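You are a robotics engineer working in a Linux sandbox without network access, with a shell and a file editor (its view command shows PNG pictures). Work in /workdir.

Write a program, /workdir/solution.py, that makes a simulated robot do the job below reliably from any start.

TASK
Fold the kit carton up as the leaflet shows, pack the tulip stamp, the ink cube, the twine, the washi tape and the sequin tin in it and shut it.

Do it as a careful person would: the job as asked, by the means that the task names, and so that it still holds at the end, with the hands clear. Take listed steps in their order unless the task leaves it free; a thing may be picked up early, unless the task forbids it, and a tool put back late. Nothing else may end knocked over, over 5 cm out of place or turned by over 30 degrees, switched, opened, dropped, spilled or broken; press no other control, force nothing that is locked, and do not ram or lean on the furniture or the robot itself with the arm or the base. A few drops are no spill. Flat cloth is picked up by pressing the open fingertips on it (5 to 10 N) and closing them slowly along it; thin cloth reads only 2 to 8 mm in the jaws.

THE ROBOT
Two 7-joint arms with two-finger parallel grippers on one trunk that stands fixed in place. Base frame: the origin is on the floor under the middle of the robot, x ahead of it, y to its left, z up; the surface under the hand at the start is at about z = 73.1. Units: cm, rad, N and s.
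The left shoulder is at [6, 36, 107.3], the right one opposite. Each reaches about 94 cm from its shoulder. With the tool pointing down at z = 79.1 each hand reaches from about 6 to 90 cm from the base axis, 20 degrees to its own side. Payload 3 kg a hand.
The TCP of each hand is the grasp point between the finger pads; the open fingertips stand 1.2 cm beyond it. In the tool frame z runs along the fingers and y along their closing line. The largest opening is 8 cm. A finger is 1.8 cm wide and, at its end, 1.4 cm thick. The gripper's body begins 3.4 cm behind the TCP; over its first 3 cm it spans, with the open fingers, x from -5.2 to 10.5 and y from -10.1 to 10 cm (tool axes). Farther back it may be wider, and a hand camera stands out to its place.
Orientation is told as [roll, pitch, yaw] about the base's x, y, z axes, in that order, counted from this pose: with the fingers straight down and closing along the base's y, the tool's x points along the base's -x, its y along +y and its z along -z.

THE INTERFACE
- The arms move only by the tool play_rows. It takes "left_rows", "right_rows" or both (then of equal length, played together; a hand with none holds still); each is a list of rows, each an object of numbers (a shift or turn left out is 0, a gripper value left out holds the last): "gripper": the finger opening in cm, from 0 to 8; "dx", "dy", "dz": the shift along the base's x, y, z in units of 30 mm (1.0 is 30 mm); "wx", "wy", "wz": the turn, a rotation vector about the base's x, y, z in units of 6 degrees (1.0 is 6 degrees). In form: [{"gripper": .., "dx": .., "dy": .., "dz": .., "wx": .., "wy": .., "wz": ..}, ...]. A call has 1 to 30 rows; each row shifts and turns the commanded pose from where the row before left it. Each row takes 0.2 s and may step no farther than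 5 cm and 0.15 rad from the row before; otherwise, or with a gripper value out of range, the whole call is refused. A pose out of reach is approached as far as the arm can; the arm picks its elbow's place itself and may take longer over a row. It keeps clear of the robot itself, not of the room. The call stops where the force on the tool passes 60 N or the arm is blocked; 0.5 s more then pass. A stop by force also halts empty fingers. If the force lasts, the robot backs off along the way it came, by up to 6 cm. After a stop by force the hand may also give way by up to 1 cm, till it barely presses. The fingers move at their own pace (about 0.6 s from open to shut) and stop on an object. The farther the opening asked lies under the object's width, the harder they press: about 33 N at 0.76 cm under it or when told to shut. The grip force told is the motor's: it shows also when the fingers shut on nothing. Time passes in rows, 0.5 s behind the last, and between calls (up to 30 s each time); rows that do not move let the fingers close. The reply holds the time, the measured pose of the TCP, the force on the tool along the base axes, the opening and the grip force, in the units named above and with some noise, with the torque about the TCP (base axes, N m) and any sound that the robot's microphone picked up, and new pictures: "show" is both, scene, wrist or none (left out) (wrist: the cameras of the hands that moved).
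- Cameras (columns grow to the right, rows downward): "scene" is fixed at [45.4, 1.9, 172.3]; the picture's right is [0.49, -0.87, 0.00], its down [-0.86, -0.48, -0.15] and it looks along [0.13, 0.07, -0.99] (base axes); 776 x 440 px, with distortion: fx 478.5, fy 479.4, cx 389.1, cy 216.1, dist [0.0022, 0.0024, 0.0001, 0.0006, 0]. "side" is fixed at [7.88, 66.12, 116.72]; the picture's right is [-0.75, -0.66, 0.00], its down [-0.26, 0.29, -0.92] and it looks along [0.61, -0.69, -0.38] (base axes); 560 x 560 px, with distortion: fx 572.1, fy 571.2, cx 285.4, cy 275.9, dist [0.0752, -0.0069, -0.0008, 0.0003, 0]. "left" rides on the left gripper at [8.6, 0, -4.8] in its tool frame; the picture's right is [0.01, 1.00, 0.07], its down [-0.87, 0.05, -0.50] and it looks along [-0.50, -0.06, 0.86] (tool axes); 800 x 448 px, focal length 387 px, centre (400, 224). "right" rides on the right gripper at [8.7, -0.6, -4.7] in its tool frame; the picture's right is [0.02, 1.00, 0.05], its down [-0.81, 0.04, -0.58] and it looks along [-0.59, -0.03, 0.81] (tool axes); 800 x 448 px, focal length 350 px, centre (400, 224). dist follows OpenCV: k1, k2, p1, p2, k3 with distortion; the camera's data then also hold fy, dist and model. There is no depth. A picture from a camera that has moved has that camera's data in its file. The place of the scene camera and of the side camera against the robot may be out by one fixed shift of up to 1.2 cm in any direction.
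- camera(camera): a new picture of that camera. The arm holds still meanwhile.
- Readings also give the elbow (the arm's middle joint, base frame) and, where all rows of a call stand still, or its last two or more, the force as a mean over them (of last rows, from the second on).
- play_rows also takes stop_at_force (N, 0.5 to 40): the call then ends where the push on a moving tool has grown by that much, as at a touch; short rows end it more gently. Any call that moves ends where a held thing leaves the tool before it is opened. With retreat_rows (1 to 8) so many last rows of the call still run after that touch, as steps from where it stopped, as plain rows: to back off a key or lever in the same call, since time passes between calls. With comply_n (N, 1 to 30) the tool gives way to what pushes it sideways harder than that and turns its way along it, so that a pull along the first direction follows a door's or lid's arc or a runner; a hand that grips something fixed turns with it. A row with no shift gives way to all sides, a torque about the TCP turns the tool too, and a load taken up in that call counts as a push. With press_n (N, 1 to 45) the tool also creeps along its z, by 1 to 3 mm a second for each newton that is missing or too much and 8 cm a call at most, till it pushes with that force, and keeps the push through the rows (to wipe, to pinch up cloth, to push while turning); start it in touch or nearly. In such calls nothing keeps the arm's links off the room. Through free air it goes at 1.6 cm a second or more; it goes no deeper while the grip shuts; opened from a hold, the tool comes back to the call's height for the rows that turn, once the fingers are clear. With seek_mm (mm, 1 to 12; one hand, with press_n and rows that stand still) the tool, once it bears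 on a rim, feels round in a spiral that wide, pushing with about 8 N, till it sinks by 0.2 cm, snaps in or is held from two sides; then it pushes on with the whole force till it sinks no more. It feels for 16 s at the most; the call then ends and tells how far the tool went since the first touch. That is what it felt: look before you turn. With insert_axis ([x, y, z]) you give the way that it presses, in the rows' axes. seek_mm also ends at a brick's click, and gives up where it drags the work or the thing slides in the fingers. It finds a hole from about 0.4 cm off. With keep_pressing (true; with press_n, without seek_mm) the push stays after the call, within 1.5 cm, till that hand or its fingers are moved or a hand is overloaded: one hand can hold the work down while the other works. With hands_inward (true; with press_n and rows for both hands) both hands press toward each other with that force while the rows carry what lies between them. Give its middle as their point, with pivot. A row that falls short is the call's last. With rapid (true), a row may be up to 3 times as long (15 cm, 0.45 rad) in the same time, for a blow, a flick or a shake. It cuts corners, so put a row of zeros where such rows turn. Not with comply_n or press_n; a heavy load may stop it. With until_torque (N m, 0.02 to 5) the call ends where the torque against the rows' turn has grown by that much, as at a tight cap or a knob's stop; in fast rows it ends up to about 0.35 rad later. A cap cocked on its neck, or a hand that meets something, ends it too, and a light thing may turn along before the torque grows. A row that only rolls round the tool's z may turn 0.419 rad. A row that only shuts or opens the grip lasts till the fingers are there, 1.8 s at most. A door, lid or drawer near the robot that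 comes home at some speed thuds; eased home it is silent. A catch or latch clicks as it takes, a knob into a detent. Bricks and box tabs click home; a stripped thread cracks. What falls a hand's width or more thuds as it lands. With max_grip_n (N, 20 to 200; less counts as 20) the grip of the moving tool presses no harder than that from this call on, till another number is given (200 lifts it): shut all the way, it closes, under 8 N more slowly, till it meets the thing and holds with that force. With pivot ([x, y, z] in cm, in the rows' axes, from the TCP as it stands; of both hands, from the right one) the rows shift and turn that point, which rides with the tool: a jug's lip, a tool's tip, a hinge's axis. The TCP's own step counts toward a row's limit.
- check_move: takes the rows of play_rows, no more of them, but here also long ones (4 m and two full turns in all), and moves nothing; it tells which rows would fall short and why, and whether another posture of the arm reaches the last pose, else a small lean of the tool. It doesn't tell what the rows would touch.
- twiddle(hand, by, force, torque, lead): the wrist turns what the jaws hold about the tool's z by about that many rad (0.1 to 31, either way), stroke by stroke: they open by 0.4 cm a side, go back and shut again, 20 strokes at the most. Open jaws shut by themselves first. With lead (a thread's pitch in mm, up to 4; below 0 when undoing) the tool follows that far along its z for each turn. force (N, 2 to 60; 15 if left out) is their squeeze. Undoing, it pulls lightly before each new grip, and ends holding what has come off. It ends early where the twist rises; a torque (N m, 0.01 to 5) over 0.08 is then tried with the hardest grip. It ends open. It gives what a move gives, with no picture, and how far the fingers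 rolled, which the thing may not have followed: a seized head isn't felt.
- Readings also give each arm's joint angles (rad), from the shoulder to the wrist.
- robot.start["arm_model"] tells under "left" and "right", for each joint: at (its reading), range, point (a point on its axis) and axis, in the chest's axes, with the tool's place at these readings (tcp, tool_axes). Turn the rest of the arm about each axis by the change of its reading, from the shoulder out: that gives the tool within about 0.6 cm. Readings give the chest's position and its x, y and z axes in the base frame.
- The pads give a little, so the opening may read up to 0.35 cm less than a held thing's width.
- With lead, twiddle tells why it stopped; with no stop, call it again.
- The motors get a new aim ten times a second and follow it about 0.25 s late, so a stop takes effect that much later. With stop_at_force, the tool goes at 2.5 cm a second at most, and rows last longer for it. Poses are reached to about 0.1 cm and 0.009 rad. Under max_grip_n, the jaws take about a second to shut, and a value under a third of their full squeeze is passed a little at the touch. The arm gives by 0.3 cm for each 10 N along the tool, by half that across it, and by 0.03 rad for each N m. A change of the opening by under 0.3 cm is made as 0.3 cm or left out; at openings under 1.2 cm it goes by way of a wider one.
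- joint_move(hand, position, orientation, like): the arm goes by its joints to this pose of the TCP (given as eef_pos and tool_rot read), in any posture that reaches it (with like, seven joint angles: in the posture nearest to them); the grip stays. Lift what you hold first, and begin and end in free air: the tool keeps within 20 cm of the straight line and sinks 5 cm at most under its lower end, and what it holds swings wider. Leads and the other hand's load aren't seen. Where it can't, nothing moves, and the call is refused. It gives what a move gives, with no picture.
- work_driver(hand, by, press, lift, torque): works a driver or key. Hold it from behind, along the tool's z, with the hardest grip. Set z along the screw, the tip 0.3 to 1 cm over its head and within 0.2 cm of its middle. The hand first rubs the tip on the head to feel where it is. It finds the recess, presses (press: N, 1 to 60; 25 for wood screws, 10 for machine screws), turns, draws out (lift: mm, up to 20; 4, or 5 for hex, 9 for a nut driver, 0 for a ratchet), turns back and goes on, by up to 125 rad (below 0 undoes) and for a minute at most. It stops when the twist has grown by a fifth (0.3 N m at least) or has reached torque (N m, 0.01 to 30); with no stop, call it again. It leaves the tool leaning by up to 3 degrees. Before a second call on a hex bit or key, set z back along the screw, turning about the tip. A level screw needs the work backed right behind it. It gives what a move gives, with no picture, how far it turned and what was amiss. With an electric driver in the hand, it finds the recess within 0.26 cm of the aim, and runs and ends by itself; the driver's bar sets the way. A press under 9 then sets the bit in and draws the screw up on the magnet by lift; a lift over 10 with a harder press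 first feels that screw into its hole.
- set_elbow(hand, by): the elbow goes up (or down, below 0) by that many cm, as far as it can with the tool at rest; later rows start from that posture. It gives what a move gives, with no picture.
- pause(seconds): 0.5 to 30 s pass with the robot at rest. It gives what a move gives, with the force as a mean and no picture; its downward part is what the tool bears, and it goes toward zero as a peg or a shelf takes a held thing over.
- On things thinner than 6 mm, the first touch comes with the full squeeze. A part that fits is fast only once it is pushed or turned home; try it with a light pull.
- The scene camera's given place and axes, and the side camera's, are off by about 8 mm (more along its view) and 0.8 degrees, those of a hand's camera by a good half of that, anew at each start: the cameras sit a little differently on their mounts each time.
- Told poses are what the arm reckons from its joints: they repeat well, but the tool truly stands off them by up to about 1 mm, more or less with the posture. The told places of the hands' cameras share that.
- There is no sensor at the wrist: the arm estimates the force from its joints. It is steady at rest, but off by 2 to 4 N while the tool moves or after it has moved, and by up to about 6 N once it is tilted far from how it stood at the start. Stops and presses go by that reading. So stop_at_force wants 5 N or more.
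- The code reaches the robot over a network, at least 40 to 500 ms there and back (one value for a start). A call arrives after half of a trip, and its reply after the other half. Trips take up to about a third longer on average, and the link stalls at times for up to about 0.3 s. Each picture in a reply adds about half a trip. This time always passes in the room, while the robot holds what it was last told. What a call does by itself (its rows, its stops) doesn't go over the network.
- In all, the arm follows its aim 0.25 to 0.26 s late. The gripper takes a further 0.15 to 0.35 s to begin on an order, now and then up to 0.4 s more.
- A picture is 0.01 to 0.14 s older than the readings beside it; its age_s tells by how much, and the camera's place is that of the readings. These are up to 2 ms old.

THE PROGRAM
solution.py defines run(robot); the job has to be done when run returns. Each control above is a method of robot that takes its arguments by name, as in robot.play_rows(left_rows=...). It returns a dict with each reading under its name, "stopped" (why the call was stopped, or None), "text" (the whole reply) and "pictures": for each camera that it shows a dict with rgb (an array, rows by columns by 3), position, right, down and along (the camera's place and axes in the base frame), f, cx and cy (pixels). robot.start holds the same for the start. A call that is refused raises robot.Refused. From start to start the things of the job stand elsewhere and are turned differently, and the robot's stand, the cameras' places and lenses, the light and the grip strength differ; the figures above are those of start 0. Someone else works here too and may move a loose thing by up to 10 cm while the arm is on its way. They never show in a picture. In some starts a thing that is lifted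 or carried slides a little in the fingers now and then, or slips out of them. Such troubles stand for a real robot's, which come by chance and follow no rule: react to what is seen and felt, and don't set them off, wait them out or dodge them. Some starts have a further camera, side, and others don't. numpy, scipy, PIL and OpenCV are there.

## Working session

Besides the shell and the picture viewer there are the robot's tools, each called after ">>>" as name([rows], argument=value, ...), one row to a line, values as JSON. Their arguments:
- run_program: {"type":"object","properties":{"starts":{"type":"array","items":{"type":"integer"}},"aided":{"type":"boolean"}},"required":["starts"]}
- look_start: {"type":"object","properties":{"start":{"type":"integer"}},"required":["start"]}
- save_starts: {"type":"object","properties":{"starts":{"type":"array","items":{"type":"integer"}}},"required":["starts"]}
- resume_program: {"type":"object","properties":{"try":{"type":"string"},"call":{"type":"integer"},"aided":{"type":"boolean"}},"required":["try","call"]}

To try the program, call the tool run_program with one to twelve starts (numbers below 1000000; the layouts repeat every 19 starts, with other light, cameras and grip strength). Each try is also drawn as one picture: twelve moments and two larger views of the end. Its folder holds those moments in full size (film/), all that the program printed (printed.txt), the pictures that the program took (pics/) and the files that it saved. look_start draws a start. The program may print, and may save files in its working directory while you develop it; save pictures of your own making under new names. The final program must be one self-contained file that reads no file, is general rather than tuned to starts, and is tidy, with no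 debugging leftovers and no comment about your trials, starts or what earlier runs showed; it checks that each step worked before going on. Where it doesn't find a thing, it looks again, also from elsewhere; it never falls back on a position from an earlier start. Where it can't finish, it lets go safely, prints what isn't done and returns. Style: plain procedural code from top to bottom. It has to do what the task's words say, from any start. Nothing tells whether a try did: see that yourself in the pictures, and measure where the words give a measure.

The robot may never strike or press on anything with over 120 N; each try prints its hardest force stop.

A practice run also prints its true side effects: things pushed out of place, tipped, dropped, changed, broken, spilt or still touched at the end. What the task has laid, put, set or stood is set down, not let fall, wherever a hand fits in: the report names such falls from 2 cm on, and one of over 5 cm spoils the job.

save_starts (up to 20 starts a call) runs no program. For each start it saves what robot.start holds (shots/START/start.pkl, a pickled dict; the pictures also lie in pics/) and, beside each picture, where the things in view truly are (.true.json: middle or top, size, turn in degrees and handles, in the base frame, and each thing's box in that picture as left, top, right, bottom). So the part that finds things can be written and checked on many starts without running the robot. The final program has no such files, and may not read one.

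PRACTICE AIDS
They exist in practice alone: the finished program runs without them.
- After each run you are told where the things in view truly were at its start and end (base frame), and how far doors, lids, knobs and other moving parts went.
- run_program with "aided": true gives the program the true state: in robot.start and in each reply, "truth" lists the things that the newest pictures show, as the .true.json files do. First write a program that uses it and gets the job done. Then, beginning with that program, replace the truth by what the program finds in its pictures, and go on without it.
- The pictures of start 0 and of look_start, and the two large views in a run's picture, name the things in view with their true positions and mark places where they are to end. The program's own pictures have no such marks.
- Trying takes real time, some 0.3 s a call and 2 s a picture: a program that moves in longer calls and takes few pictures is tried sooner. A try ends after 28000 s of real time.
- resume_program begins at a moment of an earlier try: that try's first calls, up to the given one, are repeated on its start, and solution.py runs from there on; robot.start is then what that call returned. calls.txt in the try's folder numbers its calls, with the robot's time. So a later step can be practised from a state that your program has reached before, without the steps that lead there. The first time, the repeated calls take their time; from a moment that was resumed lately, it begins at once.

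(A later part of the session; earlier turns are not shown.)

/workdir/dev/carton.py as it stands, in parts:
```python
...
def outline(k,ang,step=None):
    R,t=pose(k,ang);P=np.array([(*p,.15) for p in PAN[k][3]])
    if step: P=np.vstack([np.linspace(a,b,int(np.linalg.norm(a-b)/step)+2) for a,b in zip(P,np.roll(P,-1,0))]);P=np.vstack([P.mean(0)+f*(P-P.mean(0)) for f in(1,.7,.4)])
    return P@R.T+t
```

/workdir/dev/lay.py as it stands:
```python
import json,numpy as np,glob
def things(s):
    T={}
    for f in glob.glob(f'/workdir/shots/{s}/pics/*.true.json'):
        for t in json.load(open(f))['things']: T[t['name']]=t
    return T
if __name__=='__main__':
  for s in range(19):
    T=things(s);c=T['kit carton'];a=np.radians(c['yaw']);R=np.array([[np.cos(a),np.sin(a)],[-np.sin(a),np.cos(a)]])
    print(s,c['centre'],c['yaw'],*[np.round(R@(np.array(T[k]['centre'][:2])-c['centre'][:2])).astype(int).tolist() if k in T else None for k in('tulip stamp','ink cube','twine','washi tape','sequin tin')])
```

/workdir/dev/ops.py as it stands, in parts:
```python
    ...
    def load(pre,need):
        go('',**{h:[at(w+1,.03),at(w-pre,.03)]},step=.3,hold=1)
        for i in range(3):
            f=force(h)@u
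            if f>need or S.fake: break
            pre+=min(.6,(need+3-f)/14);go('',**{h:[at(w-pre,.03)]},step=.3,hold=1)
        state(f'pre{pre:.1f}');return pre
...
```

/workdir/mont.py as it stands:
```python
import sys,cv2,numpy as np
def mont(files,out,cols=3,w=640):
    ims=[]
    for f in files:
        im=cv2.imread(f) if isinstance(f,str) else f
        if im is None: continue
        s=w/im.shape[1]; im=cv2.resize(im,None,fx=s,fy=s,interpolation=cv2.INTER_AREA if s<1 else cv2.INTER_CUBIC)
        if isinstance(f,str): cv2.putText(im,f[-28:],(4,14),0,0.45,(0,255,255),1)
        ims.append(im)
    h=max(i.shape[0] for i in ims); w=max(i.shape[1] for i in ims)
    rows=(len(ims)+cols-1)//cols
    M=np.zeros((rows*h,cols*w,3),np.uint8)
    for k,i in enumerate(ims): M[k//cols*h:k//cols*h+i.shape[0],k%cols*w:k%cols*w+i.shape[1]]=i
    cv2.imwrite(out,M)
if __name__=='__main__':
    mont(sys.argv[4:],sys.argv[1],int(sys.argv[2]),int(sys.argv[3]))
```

```bash
cd /workdir && for d in $(ls -d runs/* | tail -10); do echo $d; grep -E "touch|press|drag" $d/log.txt | cut -c1-125; done; grep err runs/*start44/log.txt
```

```text
runs/042_start38
touch t22 n9 L[0.14,0.04,1.55] F[2,0,2] g0.0 R[-3.44,-55.77,32.91] F[0,-1,-1] g0.0 C[0.0,0.0,0.2] y0 t0  STOP:stopped in row 
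touch t46 n17 L[-30.52,44.7,32.84] F[0,2,-2] g0.0 R[-0.07,0.12,1.59] F[-1,-1,1] g0.0 C[0.1,0.1,0.2] y0 t0  STOP:stopped in ro
press t59 n21 L[0.1,7.22,1.53] F[-2,1,10] g7.98 R[-3.55,-55.87,32.82] F[0,0,-2] g0.0 C[0.1,0.0,0.2] y0 t0  lz0.2
drag t61 n22 L[-2.83,5.26,1.54] F[3,2,8] g7.98 R[-3.53,-55.87,32.81] F[0,0,-2] g0.0 C[-2.0,-1.6,0.2] y5 t0  lz0.2
runs/042_start39
touch t21 n9 L[0.01,0.01,1.51] F[1,0,1] g0.0 R[-28.88,-26.51,33.99] F[-1,-1,-2] g0.0 C[0.1,-0.1,0.1] y0 t0  STOP:stopped in r
touch t45 n17 L[-5.41,74.81,33.97] F[-2,0,2] g0.0 R[0.03,-0.1,1.53] F[0,-1,0] g0.0 C[0.1,-0.1,0.2] y0 t0  STOP:stopped in row
press t59 n21 L[-0.09,7.34,1.5] F[0,1,7] g7.98 R[-29.07,-26.49,34.01] F[1,-1,-1] g0.0 C[0.1,-0.2,0.1] y0 t0  lz0.1
drag t61 n22 L[-3.08,5.31,1.49] F[2,2,8] g8.0 R[-29.07,-26.49,34.01] F[1,-1,-1] g0.0 C[-3.7,-2.0,0.1] y-9 t0  lz0.1
runs/042_start40
touch t22 n9 L[-0.02,-0.05,1.5] F[0,-1,0] g0.0 R[5.49,-50.66,33.05] F[2,1,1] g0.0 C[0.0,0.0,0.1] y0 t0  STOP:stopped in row 1
touch t47 n17 L[-28.28,47.68,32.98] F[0,0,-1] g0.0 R[-0.15,0.04,1.5] F[1,-1,5] g0.0 C[0.0,0.0,0.1] y0 t0  STOP:stopped in row
press t59 n21 L[0.13,7.4,1.48] F[-3,0,10] g8.0 R[5.43,-50.67,33.08] F[1,-2,0] g0.0 C[0.0,0.0,0.1] y0 t0  lz0.1
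drag t62 n22 L[-2.75,5.45,1.49] F[3,3,7] g8.0 R[5.44,-50.67,33.07] F[1,-1,1] g0.0 C[-1.7,-1.3,0.1] y1 t0  lz0.1
runs/042_start41
touch t21 n9 L[-0.03,0.01,1.6] F[0,0,1] g0.0 R[-42.22,-40.65,33.57] F[1,0,1] g0.0 C[0.0,0.0,0.2] y0 t0  STOP:stopped in row 1
touch t44 n17 L[15.92,45.49,33.59] F[0,-2,0] g0.0 R[0.08,0.01,1.54] F[0,2,0] g0.0 C[0.0,0.0,0.2] y0 t0  STOP:stopped in row 1
press t56 n21 L[-0.02,7.26,1.57] F[-1,3,14] g8.0 R[-42.19,-40.64,33.53] F[0,1,0] g0.0 C[0.0,0.0,0.2] y0 t0  lz0.2
drag t59 n22 L[-2.79,5.15,1.59] F[6,2,10] g8.0 R[-42.17,-40.63,33.52] F[0,1,0] g0.0 C[-2.1,-1.3,0.2] y-4 t0  lz0.2
runs/042_start42
touch t23 n9 L[0.2,0.03,1.59] F[0,1,1] g0.0 R[-9.84,-42.59,34.01] F[1,-1,-1] g0.0 C[0.0,0.0,0.2] y0 t0  STOP:stopped in row 1
touch t47 n17 L[-18.87,61.05,34.02] F[1,1,1] g0.0 R[-0.14,-0.1,1.6] F[0,-1,2] g0.0 C[0.0,0.0,0.2] y0 t0  STOP:stopped in row 
press t60 n21 L[-0.01,7.24,1.6] F[-4,4,14] g8.01 R[-9.8,-42.68,33.97] F[1,-1,0] g0.0 C[0.0,0.0,0.2] y0 t0  lz0.2
drag t63 n22 L[-2.71,5.23,1.59] F[6,3,12] g7.98 R[-9.78,-42.67,33.96] F[1,-1,1] g0.0 C[-1.8,-1.4,0.2] y3 t0  lz0.2
runs/042_start43
touch t22 n9 L[0.03,-0.02,1.63] F[-1,-1,0] g0.0 R[28.67,-51.54,33.68] F[0,-1,-1] g0.0 C[0.0,0.0,0.1] y0 t0  STOP:stopped in r
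touch t48 n17 L[-41.04,25.69,33.66] F[0,-1,0] g0.0 R[-0.01,-0.01,1.52] F[0,1,0] g0.0 C[0.0,0.0,0.1] y0 t0  STOP:stopped in ro
press t61 n21 L[0.08,7.34,1.6] F[-4,-2,10] g8.0 R[28.54,-51.59,33.73] F[0,2,1] g0.0 C[0.1,0.1,0.1] y0 t0  lz0.1
drag t64 n22 L[-2.82,5.4,1.59] F[1,1,9] g8.0 R[28.56,-51.58,33.72] F[0,2,1] g0.0 C[-1.7,-1.8,0.1] y5 t0  lz0.1
runs/042_start44
touch t24 n9 L[0.12,0.1,1.62] F[2,0,0] g0.0 R[-28.5,-24.33,32.72] F[-1,-1,-2] g0.0 C[0.0,0.0,0.2] y0 t0  STOP:stopped in row 
touch t50 n17 L[35.4,57.71,32.64] F[1,0,-1] g0.0 R[-0.08,-0.0,1.55] F[-1,0,-2] g0.0 C[0.0,0.0,0.2] y0 t0  STOP:stopped in row
press t63 n21 L[-0.1,7.23,1.6] F[2,7,12] g7.94 R[-28.53,-24.32,32.73] F[-1,0,-2] g0.0 C[0.0,0.0,0.2] y0 t0  lz0.2
drag t65 n22 L[-2.79,5.14,1.57] F[8,3,11] g8.0 R[-28.52,-24.33,32.73] F[0,1,-1] g0.0 C[-0.5,-0.3,0.2] y-1 t0  lz0.2
runs/042_start45
touch t24 n9 L[-0.02,-0.08,1.57] F[-1,3,0] g0.0 R[-33.78,-28.57,32.32] F[-2,2,1] g0.0 C[0.1,-0.1,0.2] y0 t0  STOP:stopped in 
touch t48 n17 L[27.32,55.67,32.32] F[0,1,0] g0.0 R[-0.19,-0.04,1.56] F[-1,0,1] g0.0 C[0.1,-0.1,0.2] y0 t0  STOP:stopped in ro
press t60 n21 L[0.03,7.25,1.56] F[0,6,14] g7.98 R[-33.8,-28.5,32.31] F[0,1,2] g0.0 C[0.1,-0.1,0.2] y0 t0  lz0.2
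drag t62 n22 L[-2.75,5.18,1.58] F[3,5,10] g7.98 R[-33.79,-28.5,32.31] F[0,0,3] g0.0 C[-1.5,-0.9,0.2] y-3 t0  lz0.2
runs/042_start46
touch t21 n9 L[-0.02,0.02,1.66] F[-1,1,0] g0.0 R[-13.1,-45.3,32.09] F[1,1,-1] g0.0 C[0.0,0.0,0.2] y0 t0  STOP:stopped in row 
touch t46 n17 L[-18.77,58.55,32.15] F[0,0,1] g0.0 R[-0.13,-0.12,1.57] F[2,1,2] g0.0 C[0.0,0.0,0.2] y0 t0  STOP:stopped in row
press t58 n21 L[0.02,7.23,1.62] F[-2,3,13] g7.99 R[-13.22,-45.34,32.2] F[1,1,-1] g0.0 C[0.0,0.0,0.2] y0 t0  lz0.2
drag t60 n22 L[-2.57,5.39,1.63] F[7,4,10] g7.99 R[-13.21,-45.34,32.19] F[1,1,-1] g0.0 C[0.0,0.0,0.2] y0 t0  lz0.2
runs/042_start47
touch t23 n9 L[-0.08,-0.1,1.53] F[0,-1,1] g0.0 R[-20.91,-41.01,33.31] F[0,1,1] g0.0 C[0.0,-0.1,0.2] y0 t0  STOP:stopped in ro
touch t48 n17 L[-20.87,63.05,33.38] F[-1,-1,1] g0.0 R[0.03,0.12,1.52] F[1,2,-1] g0.0 C[0.1,-0.1,0.2] y0 t0  STOP:stopped in r
press t61 n21 L[-0.02,7.36,1.53] F[-3,3,12] g7.98 R[-20.98,-40.95,33.37] F[1,0,0] g0.0 C[0.1,-0.1,0.1] y0 t0  lz0.1
drag t64 n22 L[-2.87,5.4,1.53] F[3,1,10] g7.98 R[-20.97,-40.95,33.36] F[1,0,0] g0.0 C[-2.3,-1.6,0.1] y0 t0  lz0.1
err [-0.1  0.   0. ] [0.291, 0.51, 0.141, 1.41, 0.002, 1.386, 0.422]
err [-0.   0.1  0.1] [0.386, 0.124, 0.272, 1.89, 0.229, 1.485, 0.597]
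err [-0.   0.1  0.1] [1.805, 0.401, -0.915, 2.087, 0.632, 0.752, 2.068]
err [0.  0.1 0.1] [1.445, 0.356, -0.698, 2.229, 0.482, 0.829, 0.405]
err [-0. -0.  0.] [0.103, 0.319, 0.028, 1.696, 0.017, 1.302, 0.12]
err [-0.  -0.  -0.1] [0.204, -0.166, 0.127, 2.222, 0.157, 1.497, 0.284]
err [ 0.  0. -0.] [0.354, -0.056, 0.218, 2.47, -0.182, 0.829, -0.869]
err [-0.1 -0.   0. ] [0.267, 0.019, 0.155, 2.615, 0.105, 0.672, 0.335]
```

```bash
cd /workdir && cat > dev/v1.py <<'E'
import pickle,sys,cv2,numpy as np
sys.path.insert(0,'.')
from mont import mont
out,T=pickle.load(open('runs/042_start38/survey.pkl','rb'))
ims=[p['rgb'][...,::-1].copy() for t,k,p,_ in out]
mont(ims,'v/a.jpg',3,600)
E
python3 dev/v1.py
```

```text
(no output)
```

View /workdir/v/a.jpg

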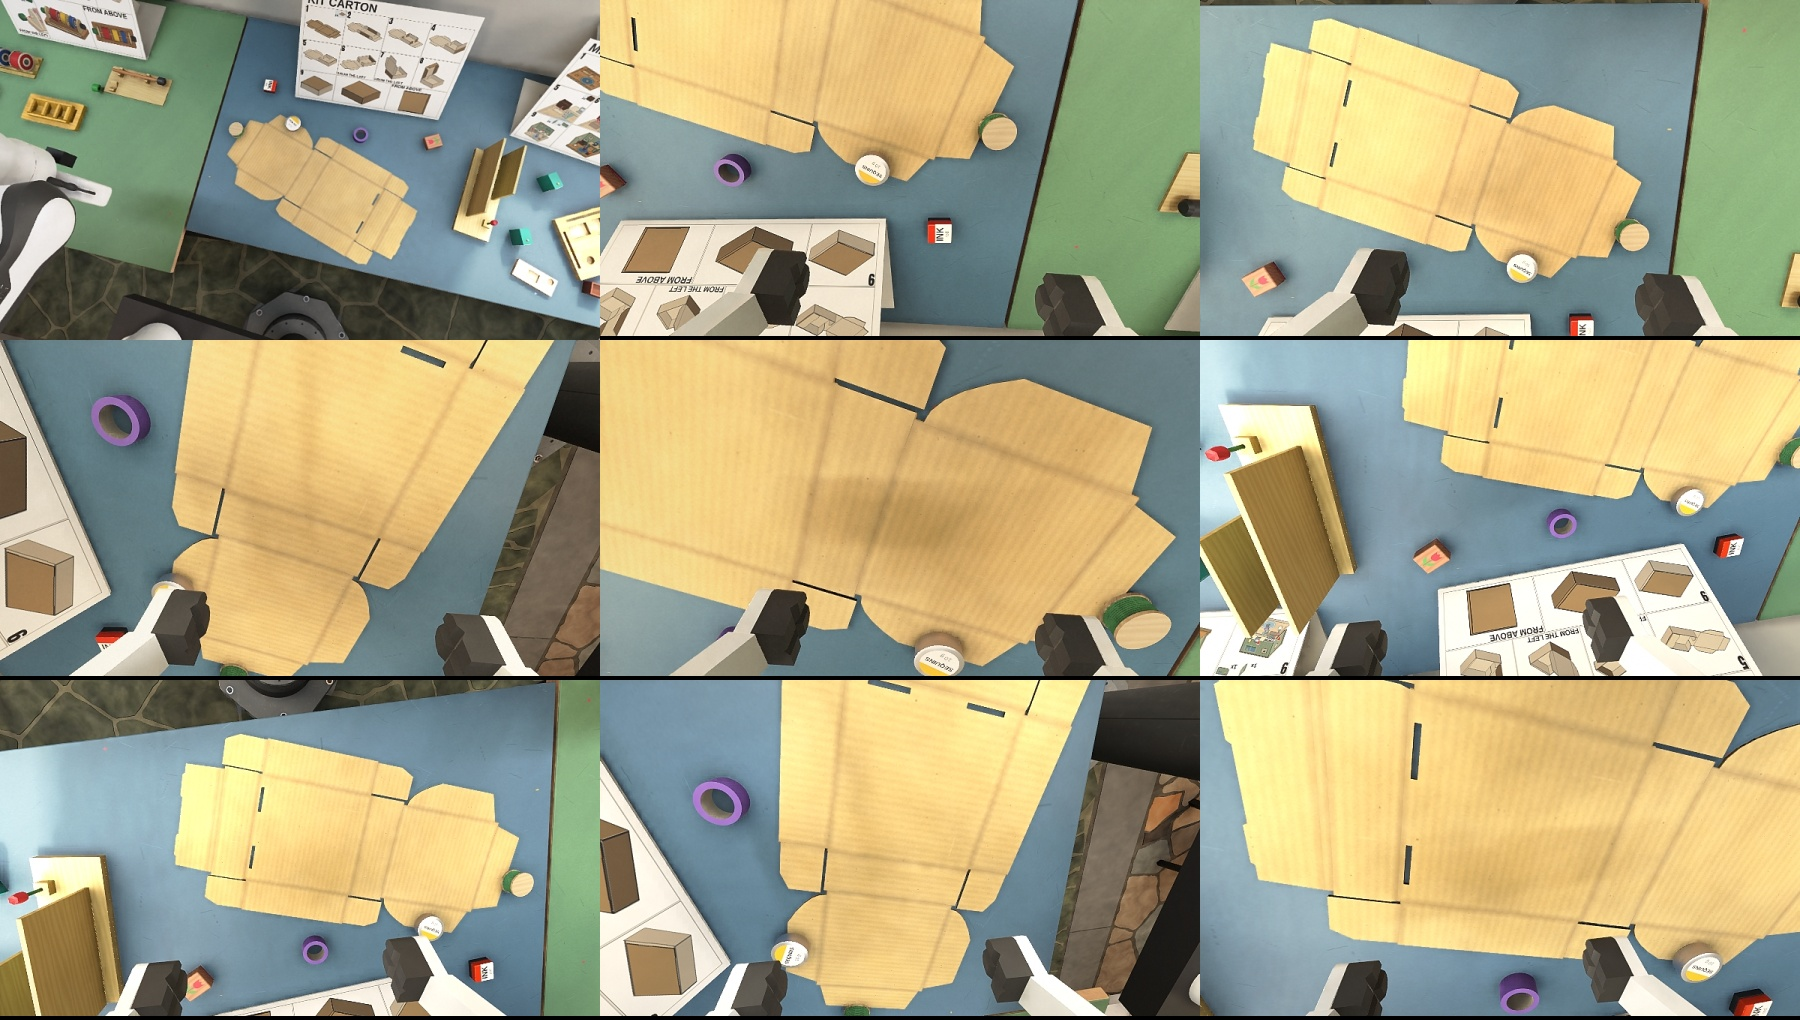

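```bash
cd /workdir && cat > dev/p1.py <<'E'
"""Fold the kit carton, pack the five craft things in it and shut it.

Lengths are in cm and angles in degrees. Unless said otherwise, places are in the carton's frame:
the origin is on the table under the middle of the carton's floor, y points to the lid and z up.
"""
import re
from types import SimpleNamespace

import cv2
import numpy as np
from scipy.spatial import cKDTree
from scipy.spatial.transform import Rotation

X, Y, Z = np.eye(3)
HANDS = ('left', 'right')
DOWN = np.diag([-1., 1., -1.])      # the tool's axes with the fingers straight down
TIP = 1.18                          # from the TCP to the end of the fingers
CARD = .3                           # thickness of the card
WALL, LID, FLAP = 5.1, 16.28, 4.19  # lengths of the panels

job = SimpleNamespace()             # the robot, its last reply and all that has been found out


class Trouble(Exception):
    """A step did not work."""


# ---------------------------------------------------------------- geometry

def vec(*numbers):
    return np.array(numbers, float)


def cos_sin(angle):
    return np.cos(np.radians(angle)), np.sin(np.radians(angle))


def rot(turn):
    """The matrix of a rotation vector."""
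    return cv2.Rodrigues(np.radians(turn))[0]


def wrap(angle, period=360):
    return (angle + period / 2) % period - period / 2


def die_cut():
    """The flat blank: for each panel its parent, a point of its crease, the way it points and its outline."""
    def whole(half):
        return half + [(-x, y) for x, y in half[::-1]]
    panels = {
        'floor': (None, (0, 0), Y, whole([(8.17, -8.68), (8.17, 8.68)])),
        'front': ('floor', (0, -8.68), -Y, whole([(8.34, -8.68), (8.34, -13.78)])),
        'top': ('front', (0, -13.78), -Y, whole([(8.34, -13.78), (7.9, -14.44)])),
        'inner': ('top', (0, -14.44), -Y, whole([(7.9, -14.44), (7.6, -19.3)])),
        'back': ('floor', (0, 8.68), Y, whole([(8.17, 8.68), (8.17, 13.78)])),
        'lid': ('back', (0, 13.78), Y, whole([(7.75, 13.78), (7.75, 30.06)])),
        'flap': ('lid', (0, 30.06), Y, whole([(7.1, 30.06), (5.95, 34.25)]))}
    side = [(8.17, -8.32), (13.27, -8.32), (13.27, 8.32), (8.17, 8.32)]
    ear = [(8.49, 8.32), (13.1, 8.32), (13.1, 12.3), (12.1, 14.2), (8.49, 14.2)]
    wing = [(7.75, 14.3), (9.6, 15.2), (11.2, 16.9), (11.9, 19.2), (11.9, 27.7), (7.75, 29.3)]
    tab = [(2.85, -19.3), (2.85, -19.6), (6.15, -19.6), (6.15, -19.3)]
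    for name, s in (('near', -1), ('far', 1)):
        panels[name + ' side'] = ('floor', (s * 8.17, 0), s * X, vec(*side) * (s, 1))
        panels[name + ' front ear'] = (name + ' side', (0, -8.32), -Y, vec(*ear) * (s, -1))
        panels[name + ' back ear'] = (name + ' side', (0, 8.32), Y, vec(*ear) * (s, 1))
        panels[name + ' wing'] = ('lid', (s * 7.72, 0), s * X, vec(*wing) * (s, 1))
        panels[name + ' tab'] = ('inner', (0, -19.3), -Y, vec(*tab) * (s, 1))
    return panels


def rim(outline):
    """Points along an outline: on the card's lower face, on its upper face, and a little farther along."""
    corners = vec(*outline)
    here, ahead = [], []
    for a, b in zip(corners, np.roll(corners, -1, 0)):
        points = np.linspace(a, b, int(np.linalg.norm(b - a) / .5) + 2)[:-1]
        here.append(points)
        ahead.append(points + .1 * (b - a) / np.linalg.norm(b - a))
    return np.stack([np.insert(np.vstack(p), 2, z, 1) for p, z in ((here, 0), (here, CARD), (ahead, 0))])


PANELS = die_cut()
RIMS = {name: rim(panel[3]) for name, panel in PANELS.items()}
CUTS = np.cumsum([points.shape[1] for points in RIMS.values()])[:-1]


def frame(state=None):
    """Origin and axes of the carton's frame in the base frame."""
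    state = state or job.state
    return vec(state['x'], state['y'], state['z']), rot(state['yaw'] * Z)


def carton_rims(state):
    """The rims of all panels in the base frame, folded to the angles in state."""
    placed = {None: frame(state)}
    for name, (parent, crease, way, _) in PANELS.items():
        origin, axes = placed[parent]
        if state[name]:
            crease, fold = vec(*crease, CARD / 2), rot(state[name] * vec(way[1], -way[0], 0))
            origin, axes = origin + axes @ (crease - fold @ crease), axes @ fold
        placed[name] = origin, axes
    return np.concatenate([placed[name][0] + RIMS[name] @ placed[name][1].T for name in PANELS], 1)


# ---------------------------------------------------------------- seeing the carton

def camera_pose(picture, state):
    """Place and axes of a picture's camera, with the error of its mount taken out."""
    error = vec(*[state[picture['name'], i] for i in range(6)])
    axes = np.column_stack([picture['right'], picture['down'], picture['along']])
    return picture['position'] + axes @ error[:3], axes @ rot(error[3:])


def project(picture, points, state=None):
    """Pixels of points of the base frame."""
    place, axes = camera_pose(picture, state or job.state)
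    seen = (points - place) @ axes
    flat = seen[..., :2] / np.maximum(seen[..., 2:], 1)
    if 'dist' in picture:
        k1, k2, p1, p2, k3 = picture['dist']
        r2 = np.minimum((flat ** 2).sum(-1, keepdims=True), 2)
        flat = flat * (1 + r2 * (k1 + r2 * (k2 + r2 * k3)) + 2 * flat @ vec([p2], [p1])) + r2 * vec(p2, p1)
    return flat * (picture['f'], picture.get('fy', picture['f'])) + (picture['cx'] - .5, picture['cy'] - .5)


def sample(image, pixels, outside=0):
    """An image's values at a list or a grid of pixels."""
    grid = np.clip(pixels, -9, 9999).astype(np.float32).reshape(-1, pixels.shape[-2], 2)
    values = cv2.remap(image, grid, None, cv2.INTER_LINEAR, borderValue=(outside,) * 4)
    return values.reshape(pixels.shape[:-1] + image.shape[2:])


def warmth(rgb):
    """High on the card, low on the table, and in between on the robot."""
    rgb = cv2.GaussianBlur(rgb.astype(np.float32), (0, 0), 1)
    return (rgb[..., 0] - rgb[..., 2]) / (rgb.sum(-1) + 30)


def silhouette(picture, pixels):
    mask = np.zeros(picture['rgb'].shape[:2], np.uint8)
    for panel in np.split(pixels[:2], CUTS, 1):
        hull = cv2.convexHull(np.round(np.clip(panel, -9999, 9999) * 8).astype(np.int32).reshape(-1, 2))
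        cv2.fillConvexPoly(mask, hull, 1, shift=3)
    return mask


def card_edges(picture):
    """Where card meets table in a picture: pixels, and normals that point off the card."""
    tone = warmth(picture['rgb'])
    mask = silhouette(picture, project(picture, carton_rims(job.state)))
    around = cv2.dilate(mask, np.ones((61, 61), np.uint8)) > mask
    if not mask.any() or not around.any():
        return np.zeros((1, 2)), np.zeros((1, 2))
    card, table = np.percentile(tone[mask > 0], 60), np.percentile(tone[around], 25)
    tone = (tone - table) / np.clip(card - table, .12, .35) - .5
    inside = (tone > 0).astype(np.uint8)
    rows, columns = np.nonzero(inside - cv2.erode(inside, None))
    slope = np.column_stack([g[rows, columns] for g in np.gradient(tone)[::-1]])
    steep = np.linalg.norm(slope, axis=1, keepdims=True) + 1e-6
    normals = slope / steep
    pixels = np.column_stack([columns, rows]) - normals * tone[rows, columns, None] / steep
    sharp = np.flatnonzero(steep[:, 0] > .08)[:30000]
    pixels, normals = np.vstack([pixels[sharp], (0, 0)]), np.vstack([normals[sharp], (0, 0)])
    real = (sample(tone, pixels + 3 * normals) < -.2) & (sample(tone, pixels - 3 * normals) > .15)
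    real[-1] = True
    return pixels[real], normals[real]


def match(picture, state, reach):
    """Pair the outline that state predicts with the edges seen within reach (cm) of it."""
    rims = carton_rims(state)
    pixels = project(picture, rims, state)
    mask = silhouette(picture, pixels)
    along = pixels[2] - pixels[0]
    normals = along[:, ::-1] * (1, -1) / (np.linalg.norm(along, axis=1, keepdims=True) + 1e-9)
    index = np.tile(np.arange(len(normals)), 2)
    normals = np.vstack([normals, -normals])
    face = (((pixels[1] - pixels[0])[index] * normals).sum(1) > 0).astype(int)
    at = pixels[face, index]
    bare = (sample(mask, at + 2.5 * normals, 1) == 0) & (sample(mask, at + 6 * normals, 1) == 0)
    face, index, at, normals = face[bare], index[bare], at[bare], normals[bare]
    size = np.linalg.norm(rims[0, index] - picture['position'], axis=1) / picture['f']
    gap, nearest = picture['edges'].query(np.hstack([at, 30 * normals]))
    found = picture['edges'].data[nearest]
    agree = (found[:, 2:] * normals).sum(1) > 25
    miss = np.linalg.norm(found[:, :2] - at, axis=1) / (reach / size + 1.5)
    across = ((found[:, :2] - at) * normals).sum(1) / (reach / size + 1)
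    weight = agree * (miss < 2.5) * np.clip(1 - across ** 2, 0, 1)
    return face, index, found[:, :2], normals, weight


def fit(pictures, state, spread, reaches=(2, 2, 1, 1, .5, .5, .25, .15, .15)):
    """Move the entries of state named in spread (their uncertainty) until the outline fits the pictures.

    Gives the new state and, for each panel, how many cm of its rim were seen where they belong.
    """
    for picture in pictures:
        if 'edges' not in picture:
            pixels, normals = card_edges(picture)
            picture['edges'] = cKDTree(np.hstack([pixels, 30 * normals]))

    def moved(shift):
        return {**state, **{key: state[key] + s * spread[key] for key, s in zip(spread, shift)}}

    def errors(shift):
        trial = moved(shift)
        rims = carton_rims(trial)
        return np.concatenate([4 * shift] + [
            weight * ((project(picture, rims[face, index], trial) - found) * normals).sum(1)
            for picture, (face, index, found, normals, weight) in zip(pictures, pairs)])

    shift = np.zeros(len(spread))
    for reach in reaches:
        pairs = [match(picture, moved(shift), reach) for picture in pictures]
        now = errors(shift)
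        slopes = np.column_stack([(errors(shift + step) - now) / .01 for step in .01 * np.eye(len(shift))])
        shift -= np.linalg.lstsq(slopes, now, rcond=None)[0]
    seen = np.zeros(len(carton_rims(state)[0]))
    for _, index, _, _, weight in pairs:
        np.maximum.at(seen, index, weight)
    return moved(shift), {name: part.sum() / 2 for name, part in zip(PANELS, np.split(seen, CUTS))}
E
cat > dev/v2.py <<'E'
import pickle,sys,glob,time
sys.path[:0]=['.','dev']
from mont import mont
from p1 import *
acc=[]
for d in sorted(glob.glob('runs/042*')):
    out,T=pickle.load(open(d+'/survey.pkl','rb'));c=T['kit carton']
    job.state={'x':c['centre'][0]+.5,'y':c['centre'][1]-.5,'yaw':c['yaw']+1,'z':c['foot_top_z'][0]+.03,**{k:0 for k in PANELS},**{(n,i):0 for n in('scene',)+HANDS for i in range(6)}}
    pics=[{**p,'name':k} for t,k,p,_ in out]
    sp={'x':2,'y':2,'yaw':4,**{(n,i):s for n,s in(('scene',.8),('left',.4),('right',.4)) for i in range(6)}}
    t=time.time();st,seen=fit(pics,job.state,sp,(3,2,2,1,1,.5,.5,.25,.15,.15));job.state=st
    print(d[-2:],'%.1fs'%(time.time()-t),np.round([st['x']-c['centre'][0],st['y']-c['centre'][1],st['yaw']-c['yaw']],2),int(sum(seen.values())),*[np.round([st[n,i] for i in range(6)],2) for n in HANDS])
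    e=[]
    for p in pics:
        s,seen=fit([p],{**st,'x':st['x']+.7,'y':st['y']-.7,'yaw':st['yaw']+2},{'x':2,'y':2,'yaw':4});e.append([s[k]-st[k] for k in('x','y','yaw')]+[sum(seen.values())])
    e=np.array(e);print('   single',np.abs(e[:,:3]).max(0).round(2),e[:,3].astype(int))
    o,A=frame();g=np.stack(np.meshgrid(np.arange(-22,37,1/30),np.arange(0,15,1/30)),-1)[...,::-1]
    for p in pics[3::4]+pics[4::4]:
      for s in(1,-1):
        w=sample(warmth(p['rgb']),project(p,o+np.insert(g*(s,1),2,.3,2)@A.T),np.nan);acc.append(np.where(np.isnan(w),np.nan,w>.03))
m=np.nan_to_num(np.nanmean(acc,0));im=cv2.cvtColor((m*255).astype('u1'),cv2.COLOR_GRAY2BGR)
for k,p in PANELS.items(): cv2.polylines(im,[np.round((vec(*p[3])[:,::-1]+(22,0))*30).astype(int)],True,(0,0,255))
cv2.imwrite('v/a.png',im);np.save('v/m.npy',m)
E
python3 dev/v2.py 2>&1 | grep -v Warn
```

```text
38 0.3s [ 0.5 -0.5  1. ] 0 [0. 0. 0. 0. 0. 0.] [0. 0. 0. 0. 0. 0.]
   single [0.7 0.7 2. ] [0 0 0 0 0 0 0 0 0]
39 0.2s [ 0.5 -0.5  1. ] 0 [0. 0. 0. 0. 0. 0.] [0. 0. 0. 0. 0. 0.]
   single [0.7 0.7 2. ] [0 0 0 0 0 0 0 0 0]
40 0.2s [ 0.5 -0.5  1. ] 0 [0. 0. 0. 0. 0. 0.] [0. 0. 0. 0. 0. 0.]
   single [0.7 0.7 2. ] [0 0 0 0 0 0 0 0 0]
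41 0.2s [ 0.5 -0.5  1. ] 0 [0. 0. 0. 0. 0. 0.] [0. 0. 0. 0. 0. 0.]
   single [0.7 0.7 2. ] [0 0 0 0 0 0 0 0 0]
42 0.2s [ 0.5 -0.5  1. ] 0 [0. 0. 0. 0. 0. 0.] [0. 0. 0. 0. 0. 0.]
   single [0.7 0.7 2. ] [0 0 0 0 0 0 0 0 0]
43 0.2s [ 0.5 -0.5  1. ] 0 [0. 0. 0. 0. 0. 0.] [0. 0. 0. 0. 0. 0.]
   single [0.7 0.7 2. ] [0 0 0 0 0 0 0 0 0]
44 0.2s [ 0.5 -0.5  1. ] 0 [0. 0. 0. 0. 0. 0.] [0. 0. 0. 0. 0. 0.]
   single [0.7 0.7 2. ] [0 0 0 0 0 0 0 0 0]
45 0.2s [ 0.5 -0.5  1. ] 0 [0. 0. 0. 0. 0. 0.] [0. 0. 0. 0. 0. 0.]
   single [0.7 0.7 2. ] [0 0 0 0 0 0 0 0 0]
46 0.2s [ 0.5 -0.5  1. ] 0 [0. 0. 0. 0. 0. 0.] [0. 0. 0. 0. 0. 0.]
   single [0.7 0.7 2. ] [0 0 0 0 0 0 0 0 0]
47 0.3s [ 0.5 -0.5  1. ] 0 [0. 0. 0. 0. 0. 0.] [0. 0. 0. 0. 0. 0.]
   single [0.7 0.7 2. ] [0 0 0 0 0 0 0 0 0]
```

View /workdir/v/a.png

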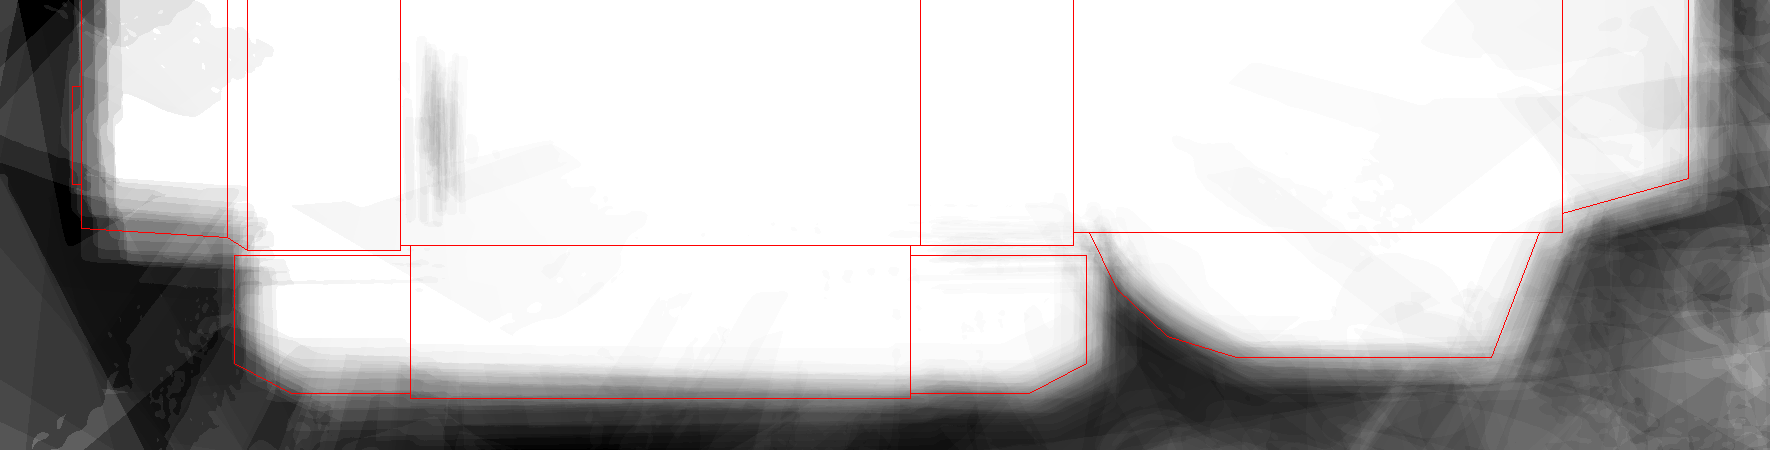

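```bash
cd /workdir && sed -i 's|normals = slope / steep|normals = -slope / steep|; s|np.column_stack(\[columns, rows\]) - normals|np.column_stack([columns, rows]) + normals|' dev/p1.py && python3 dev/v2.py 2>&1 | grep -v Warn
```

```text
38 0.3s [-0.2  -0.09  0.49] 179 [-0.45  0.4   0.42  0.09  0.19 -0.1 ] [-0.07 -0.24 -0.46  0.07 -0.34  0.12]
   single [0.09 0.07 0.24] [155  64 140  81  72  75 145 103  78]
39 0.3s [-0.1   0.08 -0.47] 186 [-0.33 -0.54 -0.34 -0.12  0.04 -0.28] [-0.14  0.21  0.04 -0.24 -0.39 -0.11]
   single [0.06 0.07 0.24] [155  62 141  78  56  76 129  74  43]
40 0.3s [ 0.05 -0.02 -0.51] 178 [ 0.2   0.13 -0.83  0.3   0.47  0.17] [-0.14 -0.01  0.73 -0.18  0.05 -0.46]
   single [0.05 0.11 0.27] [144  51 139  77  53  45 128  81  55]
41 0.3s [ 0.09 -0.11 -0.58] 115 [ 0.57 -0.04 -0.52 -0.21  0.45  0.03] [-0.18  0.13 -0.18 -0.47  0.1  -0.03]
   single [0.1  0.06 0.24] [98 42 85 52 32 55 92 49 56]
42 0.3s [-0.03  0.08 -0.21] 186 [-0.07 -0.03  0.47  0.62  0.06  0.29] [-0.1  -0.26  1.   -0.24 -0.41  0.17]
   single [0.06 0.14 0.32] [158  62 133  80  74  62 141 100  75]
43 0.3s [-0.02  0.05 -0.31] 146 [-0.18 -0.46  0.27  0.35  0.4   0.13] [-0.34  0.51 -0.26 -0.48  0.11  0.41]
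   single [0.1  0.1  0.15] [119  69 120  78  47  62 111  79  52]
44 0.3s [ 0.03 -0.17 -0.39] 140 [-0.12  0.27  0.06 -0.1  -0.   -0.72] [-0.21 -0.21 -0.44 -0.09  0.27  0.01]
   single [0.09 0.09 0.26] [121  29  77  55  39  49 112  74  65]
45 0.3s [-0.05 -0.04 -0.48] 132 [ 0.03 -0.14 -0.14  0.76  0.17 -0.06] [ 0.36 -0.17  0.28 -0.18 -0.32  0.22]
   single [0.09 0.1  0.33] [110  35  98  52  49  49  94  59  53]
46 0.3s [-0.05  0.03  0.13] 183 [-0.14 -0.26  0.18 -0.08 -0.25  0.29] [-0.49  0.02  0.92  0.16 -0.32  0.12]
   single [0.05 0.08 0.21] [147  55 140  80  68  63 144  81  76]
47 0.3s [-0.07  0.11 -0.31] 174 [ 0.12 -0.21 -0.36  0.38  0.17 -0.14] [ 0.27  0.22 -0.41  0.01  0.07 -0.28]
   single [0.1  0.1  0.33] [149  70 101  85  60  78 140 105  68]
```

View /workdir/v/a.png

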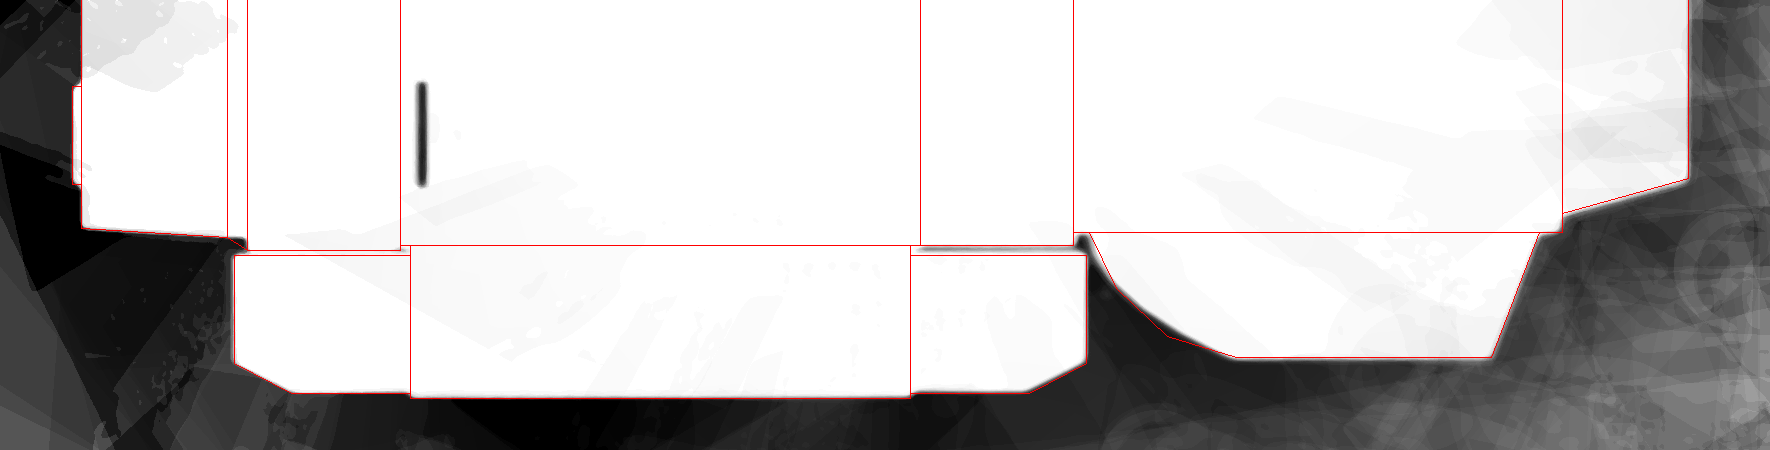

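>>> save_starts(starts=[20,21,22,23,24,25,26,27,28,29,30,31,33,34,35,36,37,48,49,50])

```text
shots/20: start.pkl, pics/000_scene.true.json, pics/000_right.true.json, pics/000_left.true.json, pics/000_side.true.json
shots/21: start.pkl, pics/000_scene.true.json, pics/000_right.true.json, pics/000_left.true.json, pics/000_side.true.json
shots/22: start.pkl, pics/000_scene.true.json, pics/000_right.true.json, pics/000_left.true.json, pics/000_side.true.json
shots/23: start.pkl, pics/000_scene.true.json, pics/000_right.true.json, pics/000_left.true.json, pics/000_side.true.json
shots/24: start.pkl, pics/000_scene.true.json, pics/000_right.true.json, pics/000_left.true.json, pics/000_side.true.json
shots/25: start.pkl, pics/000_scene.true.json, pics/000_right.true.json, pics/000_left.true.json, pics/000_side.true.json
shots/26: start.pkl, pics/000_scene.true.json, pics/000_right.true.json, pics/000_left.true.json, pics/000_side.true.json
shots/27: start.pkl, pics/000_scene.true.json, pics/000_right.true.json, pics/000_left.true.json, pics/000_side.true.json
shots/28: start.pkl, pics/000_scene.true.json, pics/000_right.true.json, pics/000_left.true.json, pics/000_side.true.json
shots/29: start.pkl, pics/000_scene.true.json, pics/000_right.true.json, pics/000_left.true.json, pics/000_side.true.json
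shots/30: start.pkl, pics/000_scene.true.json, pics/000_right.true.json, pics/000_left.true.json, pics/000_side.true.json
shots/31: start.pkl, pics/000_scene.true.json, pics/000_right.true.json, pics/000_left.true.json, pics/000_side.true.json
shots/33: start.pkl, pics/000_scene.true.json, pics/000_right.true.json, pics/000_left.true.json, pics/000_side.true.json
shots/34: start.pkl, pics/000_scene.true.json, pics/000_right.true.json, pics/000_left.true.json, pics/000_side.true.json
shots/35: start.pkl, pics/000_scene.true.json, pics/000_right.true.json, pics/000_left.true.json, pics/000_side.true.json
shots/36: start.pkl, pics/000_scene.true.json, pics/000_right.true.json, pics/000_left.true.json, pics/000_side.true.json
shots/37: start.pkl, pics/000_scene.true.json, pics/000_right.true.json, pics/000_left.true.json, pics/000_side.true.json
shots/48: start.pkl, pics/000_scene.true.json, pics/000_right.true.json, pics/000_left.true.json, pics/000_side.true.json
shots/49: start.pkl, pics/000_scene.true.json, pics/000_right.true.json, pics/000_left.true.json, pics/000_side.true.json
shots/50: start.pkl, pics/000_scene.true.json, pics/000_right.true.json, pics/000_left.true.json, pics/000_side.true.json
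```

```bash
cd /workdir && sed -i 's/wing = \[(7.75, 14.3), (9.6, 15.2), (11.2, 16.9),/wing = [(7.75, 14.25), (9.2, 14.9), (10.3, 16), (11.2, 17.4),/; s/whole(\[(8.34, -13.78), (7.9, -14.44)\])/whole([(7.9, -13.78), (7.9, -14.44)])/' dev/p1.py && cat > dev/v3.py <<'E'
import pickle,sys,glob,time,os
sys.path[:0]=['.','dev']
from p1 import *
from lay import things
N=['tulip stamp','ink cube','twine','washi tape','sequin tin']
job.state={(n,i):0 for n in('scene',)+HANDS for i in range(6)}
cols=[]
for s in sorted(map(int,os.listdir('shots')),key=lambda s:(s%19,s)):
    st=pickle.load(open(f'shots/{s}/start.pkl','rb'));T=things(s);col=[]
    for n in N:
        im=np.zeros((84,84,3),'u1');best=1e9
        for h in HANDS+('scene',):
            if n not in T: continue
            p={**st['pictures'][h],'name':h};c=vec(*T[n]['centre']);u=project(p,c[None])[0];d=np.linalg.norm(c-p['position'])
            if 30<u[0]<770 and 30<u[1]<(330 if h!='scene' else 420) and d<best:
                best=d;r=int(8*p['f']/d);im=cv2.resize(cv2.getRectSubPix(p['rgb'],(r,r),tuple(u)),(84,84),interpolation=cv2.INTER_CUBIC)
        col.append(im)
    col=np.vstack(col)[...,::-1].copy();cv2.putText(col,str(s),(1,10),0,.4,(0,255,255));cols.append(col)
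cv2.imwrite('v/a.jpg',np.vstack([np.hstack(cols[:20]),np.hstack(cols[20:40])]))
E
python3 dev/v3.py
```

```text
(no output)
```

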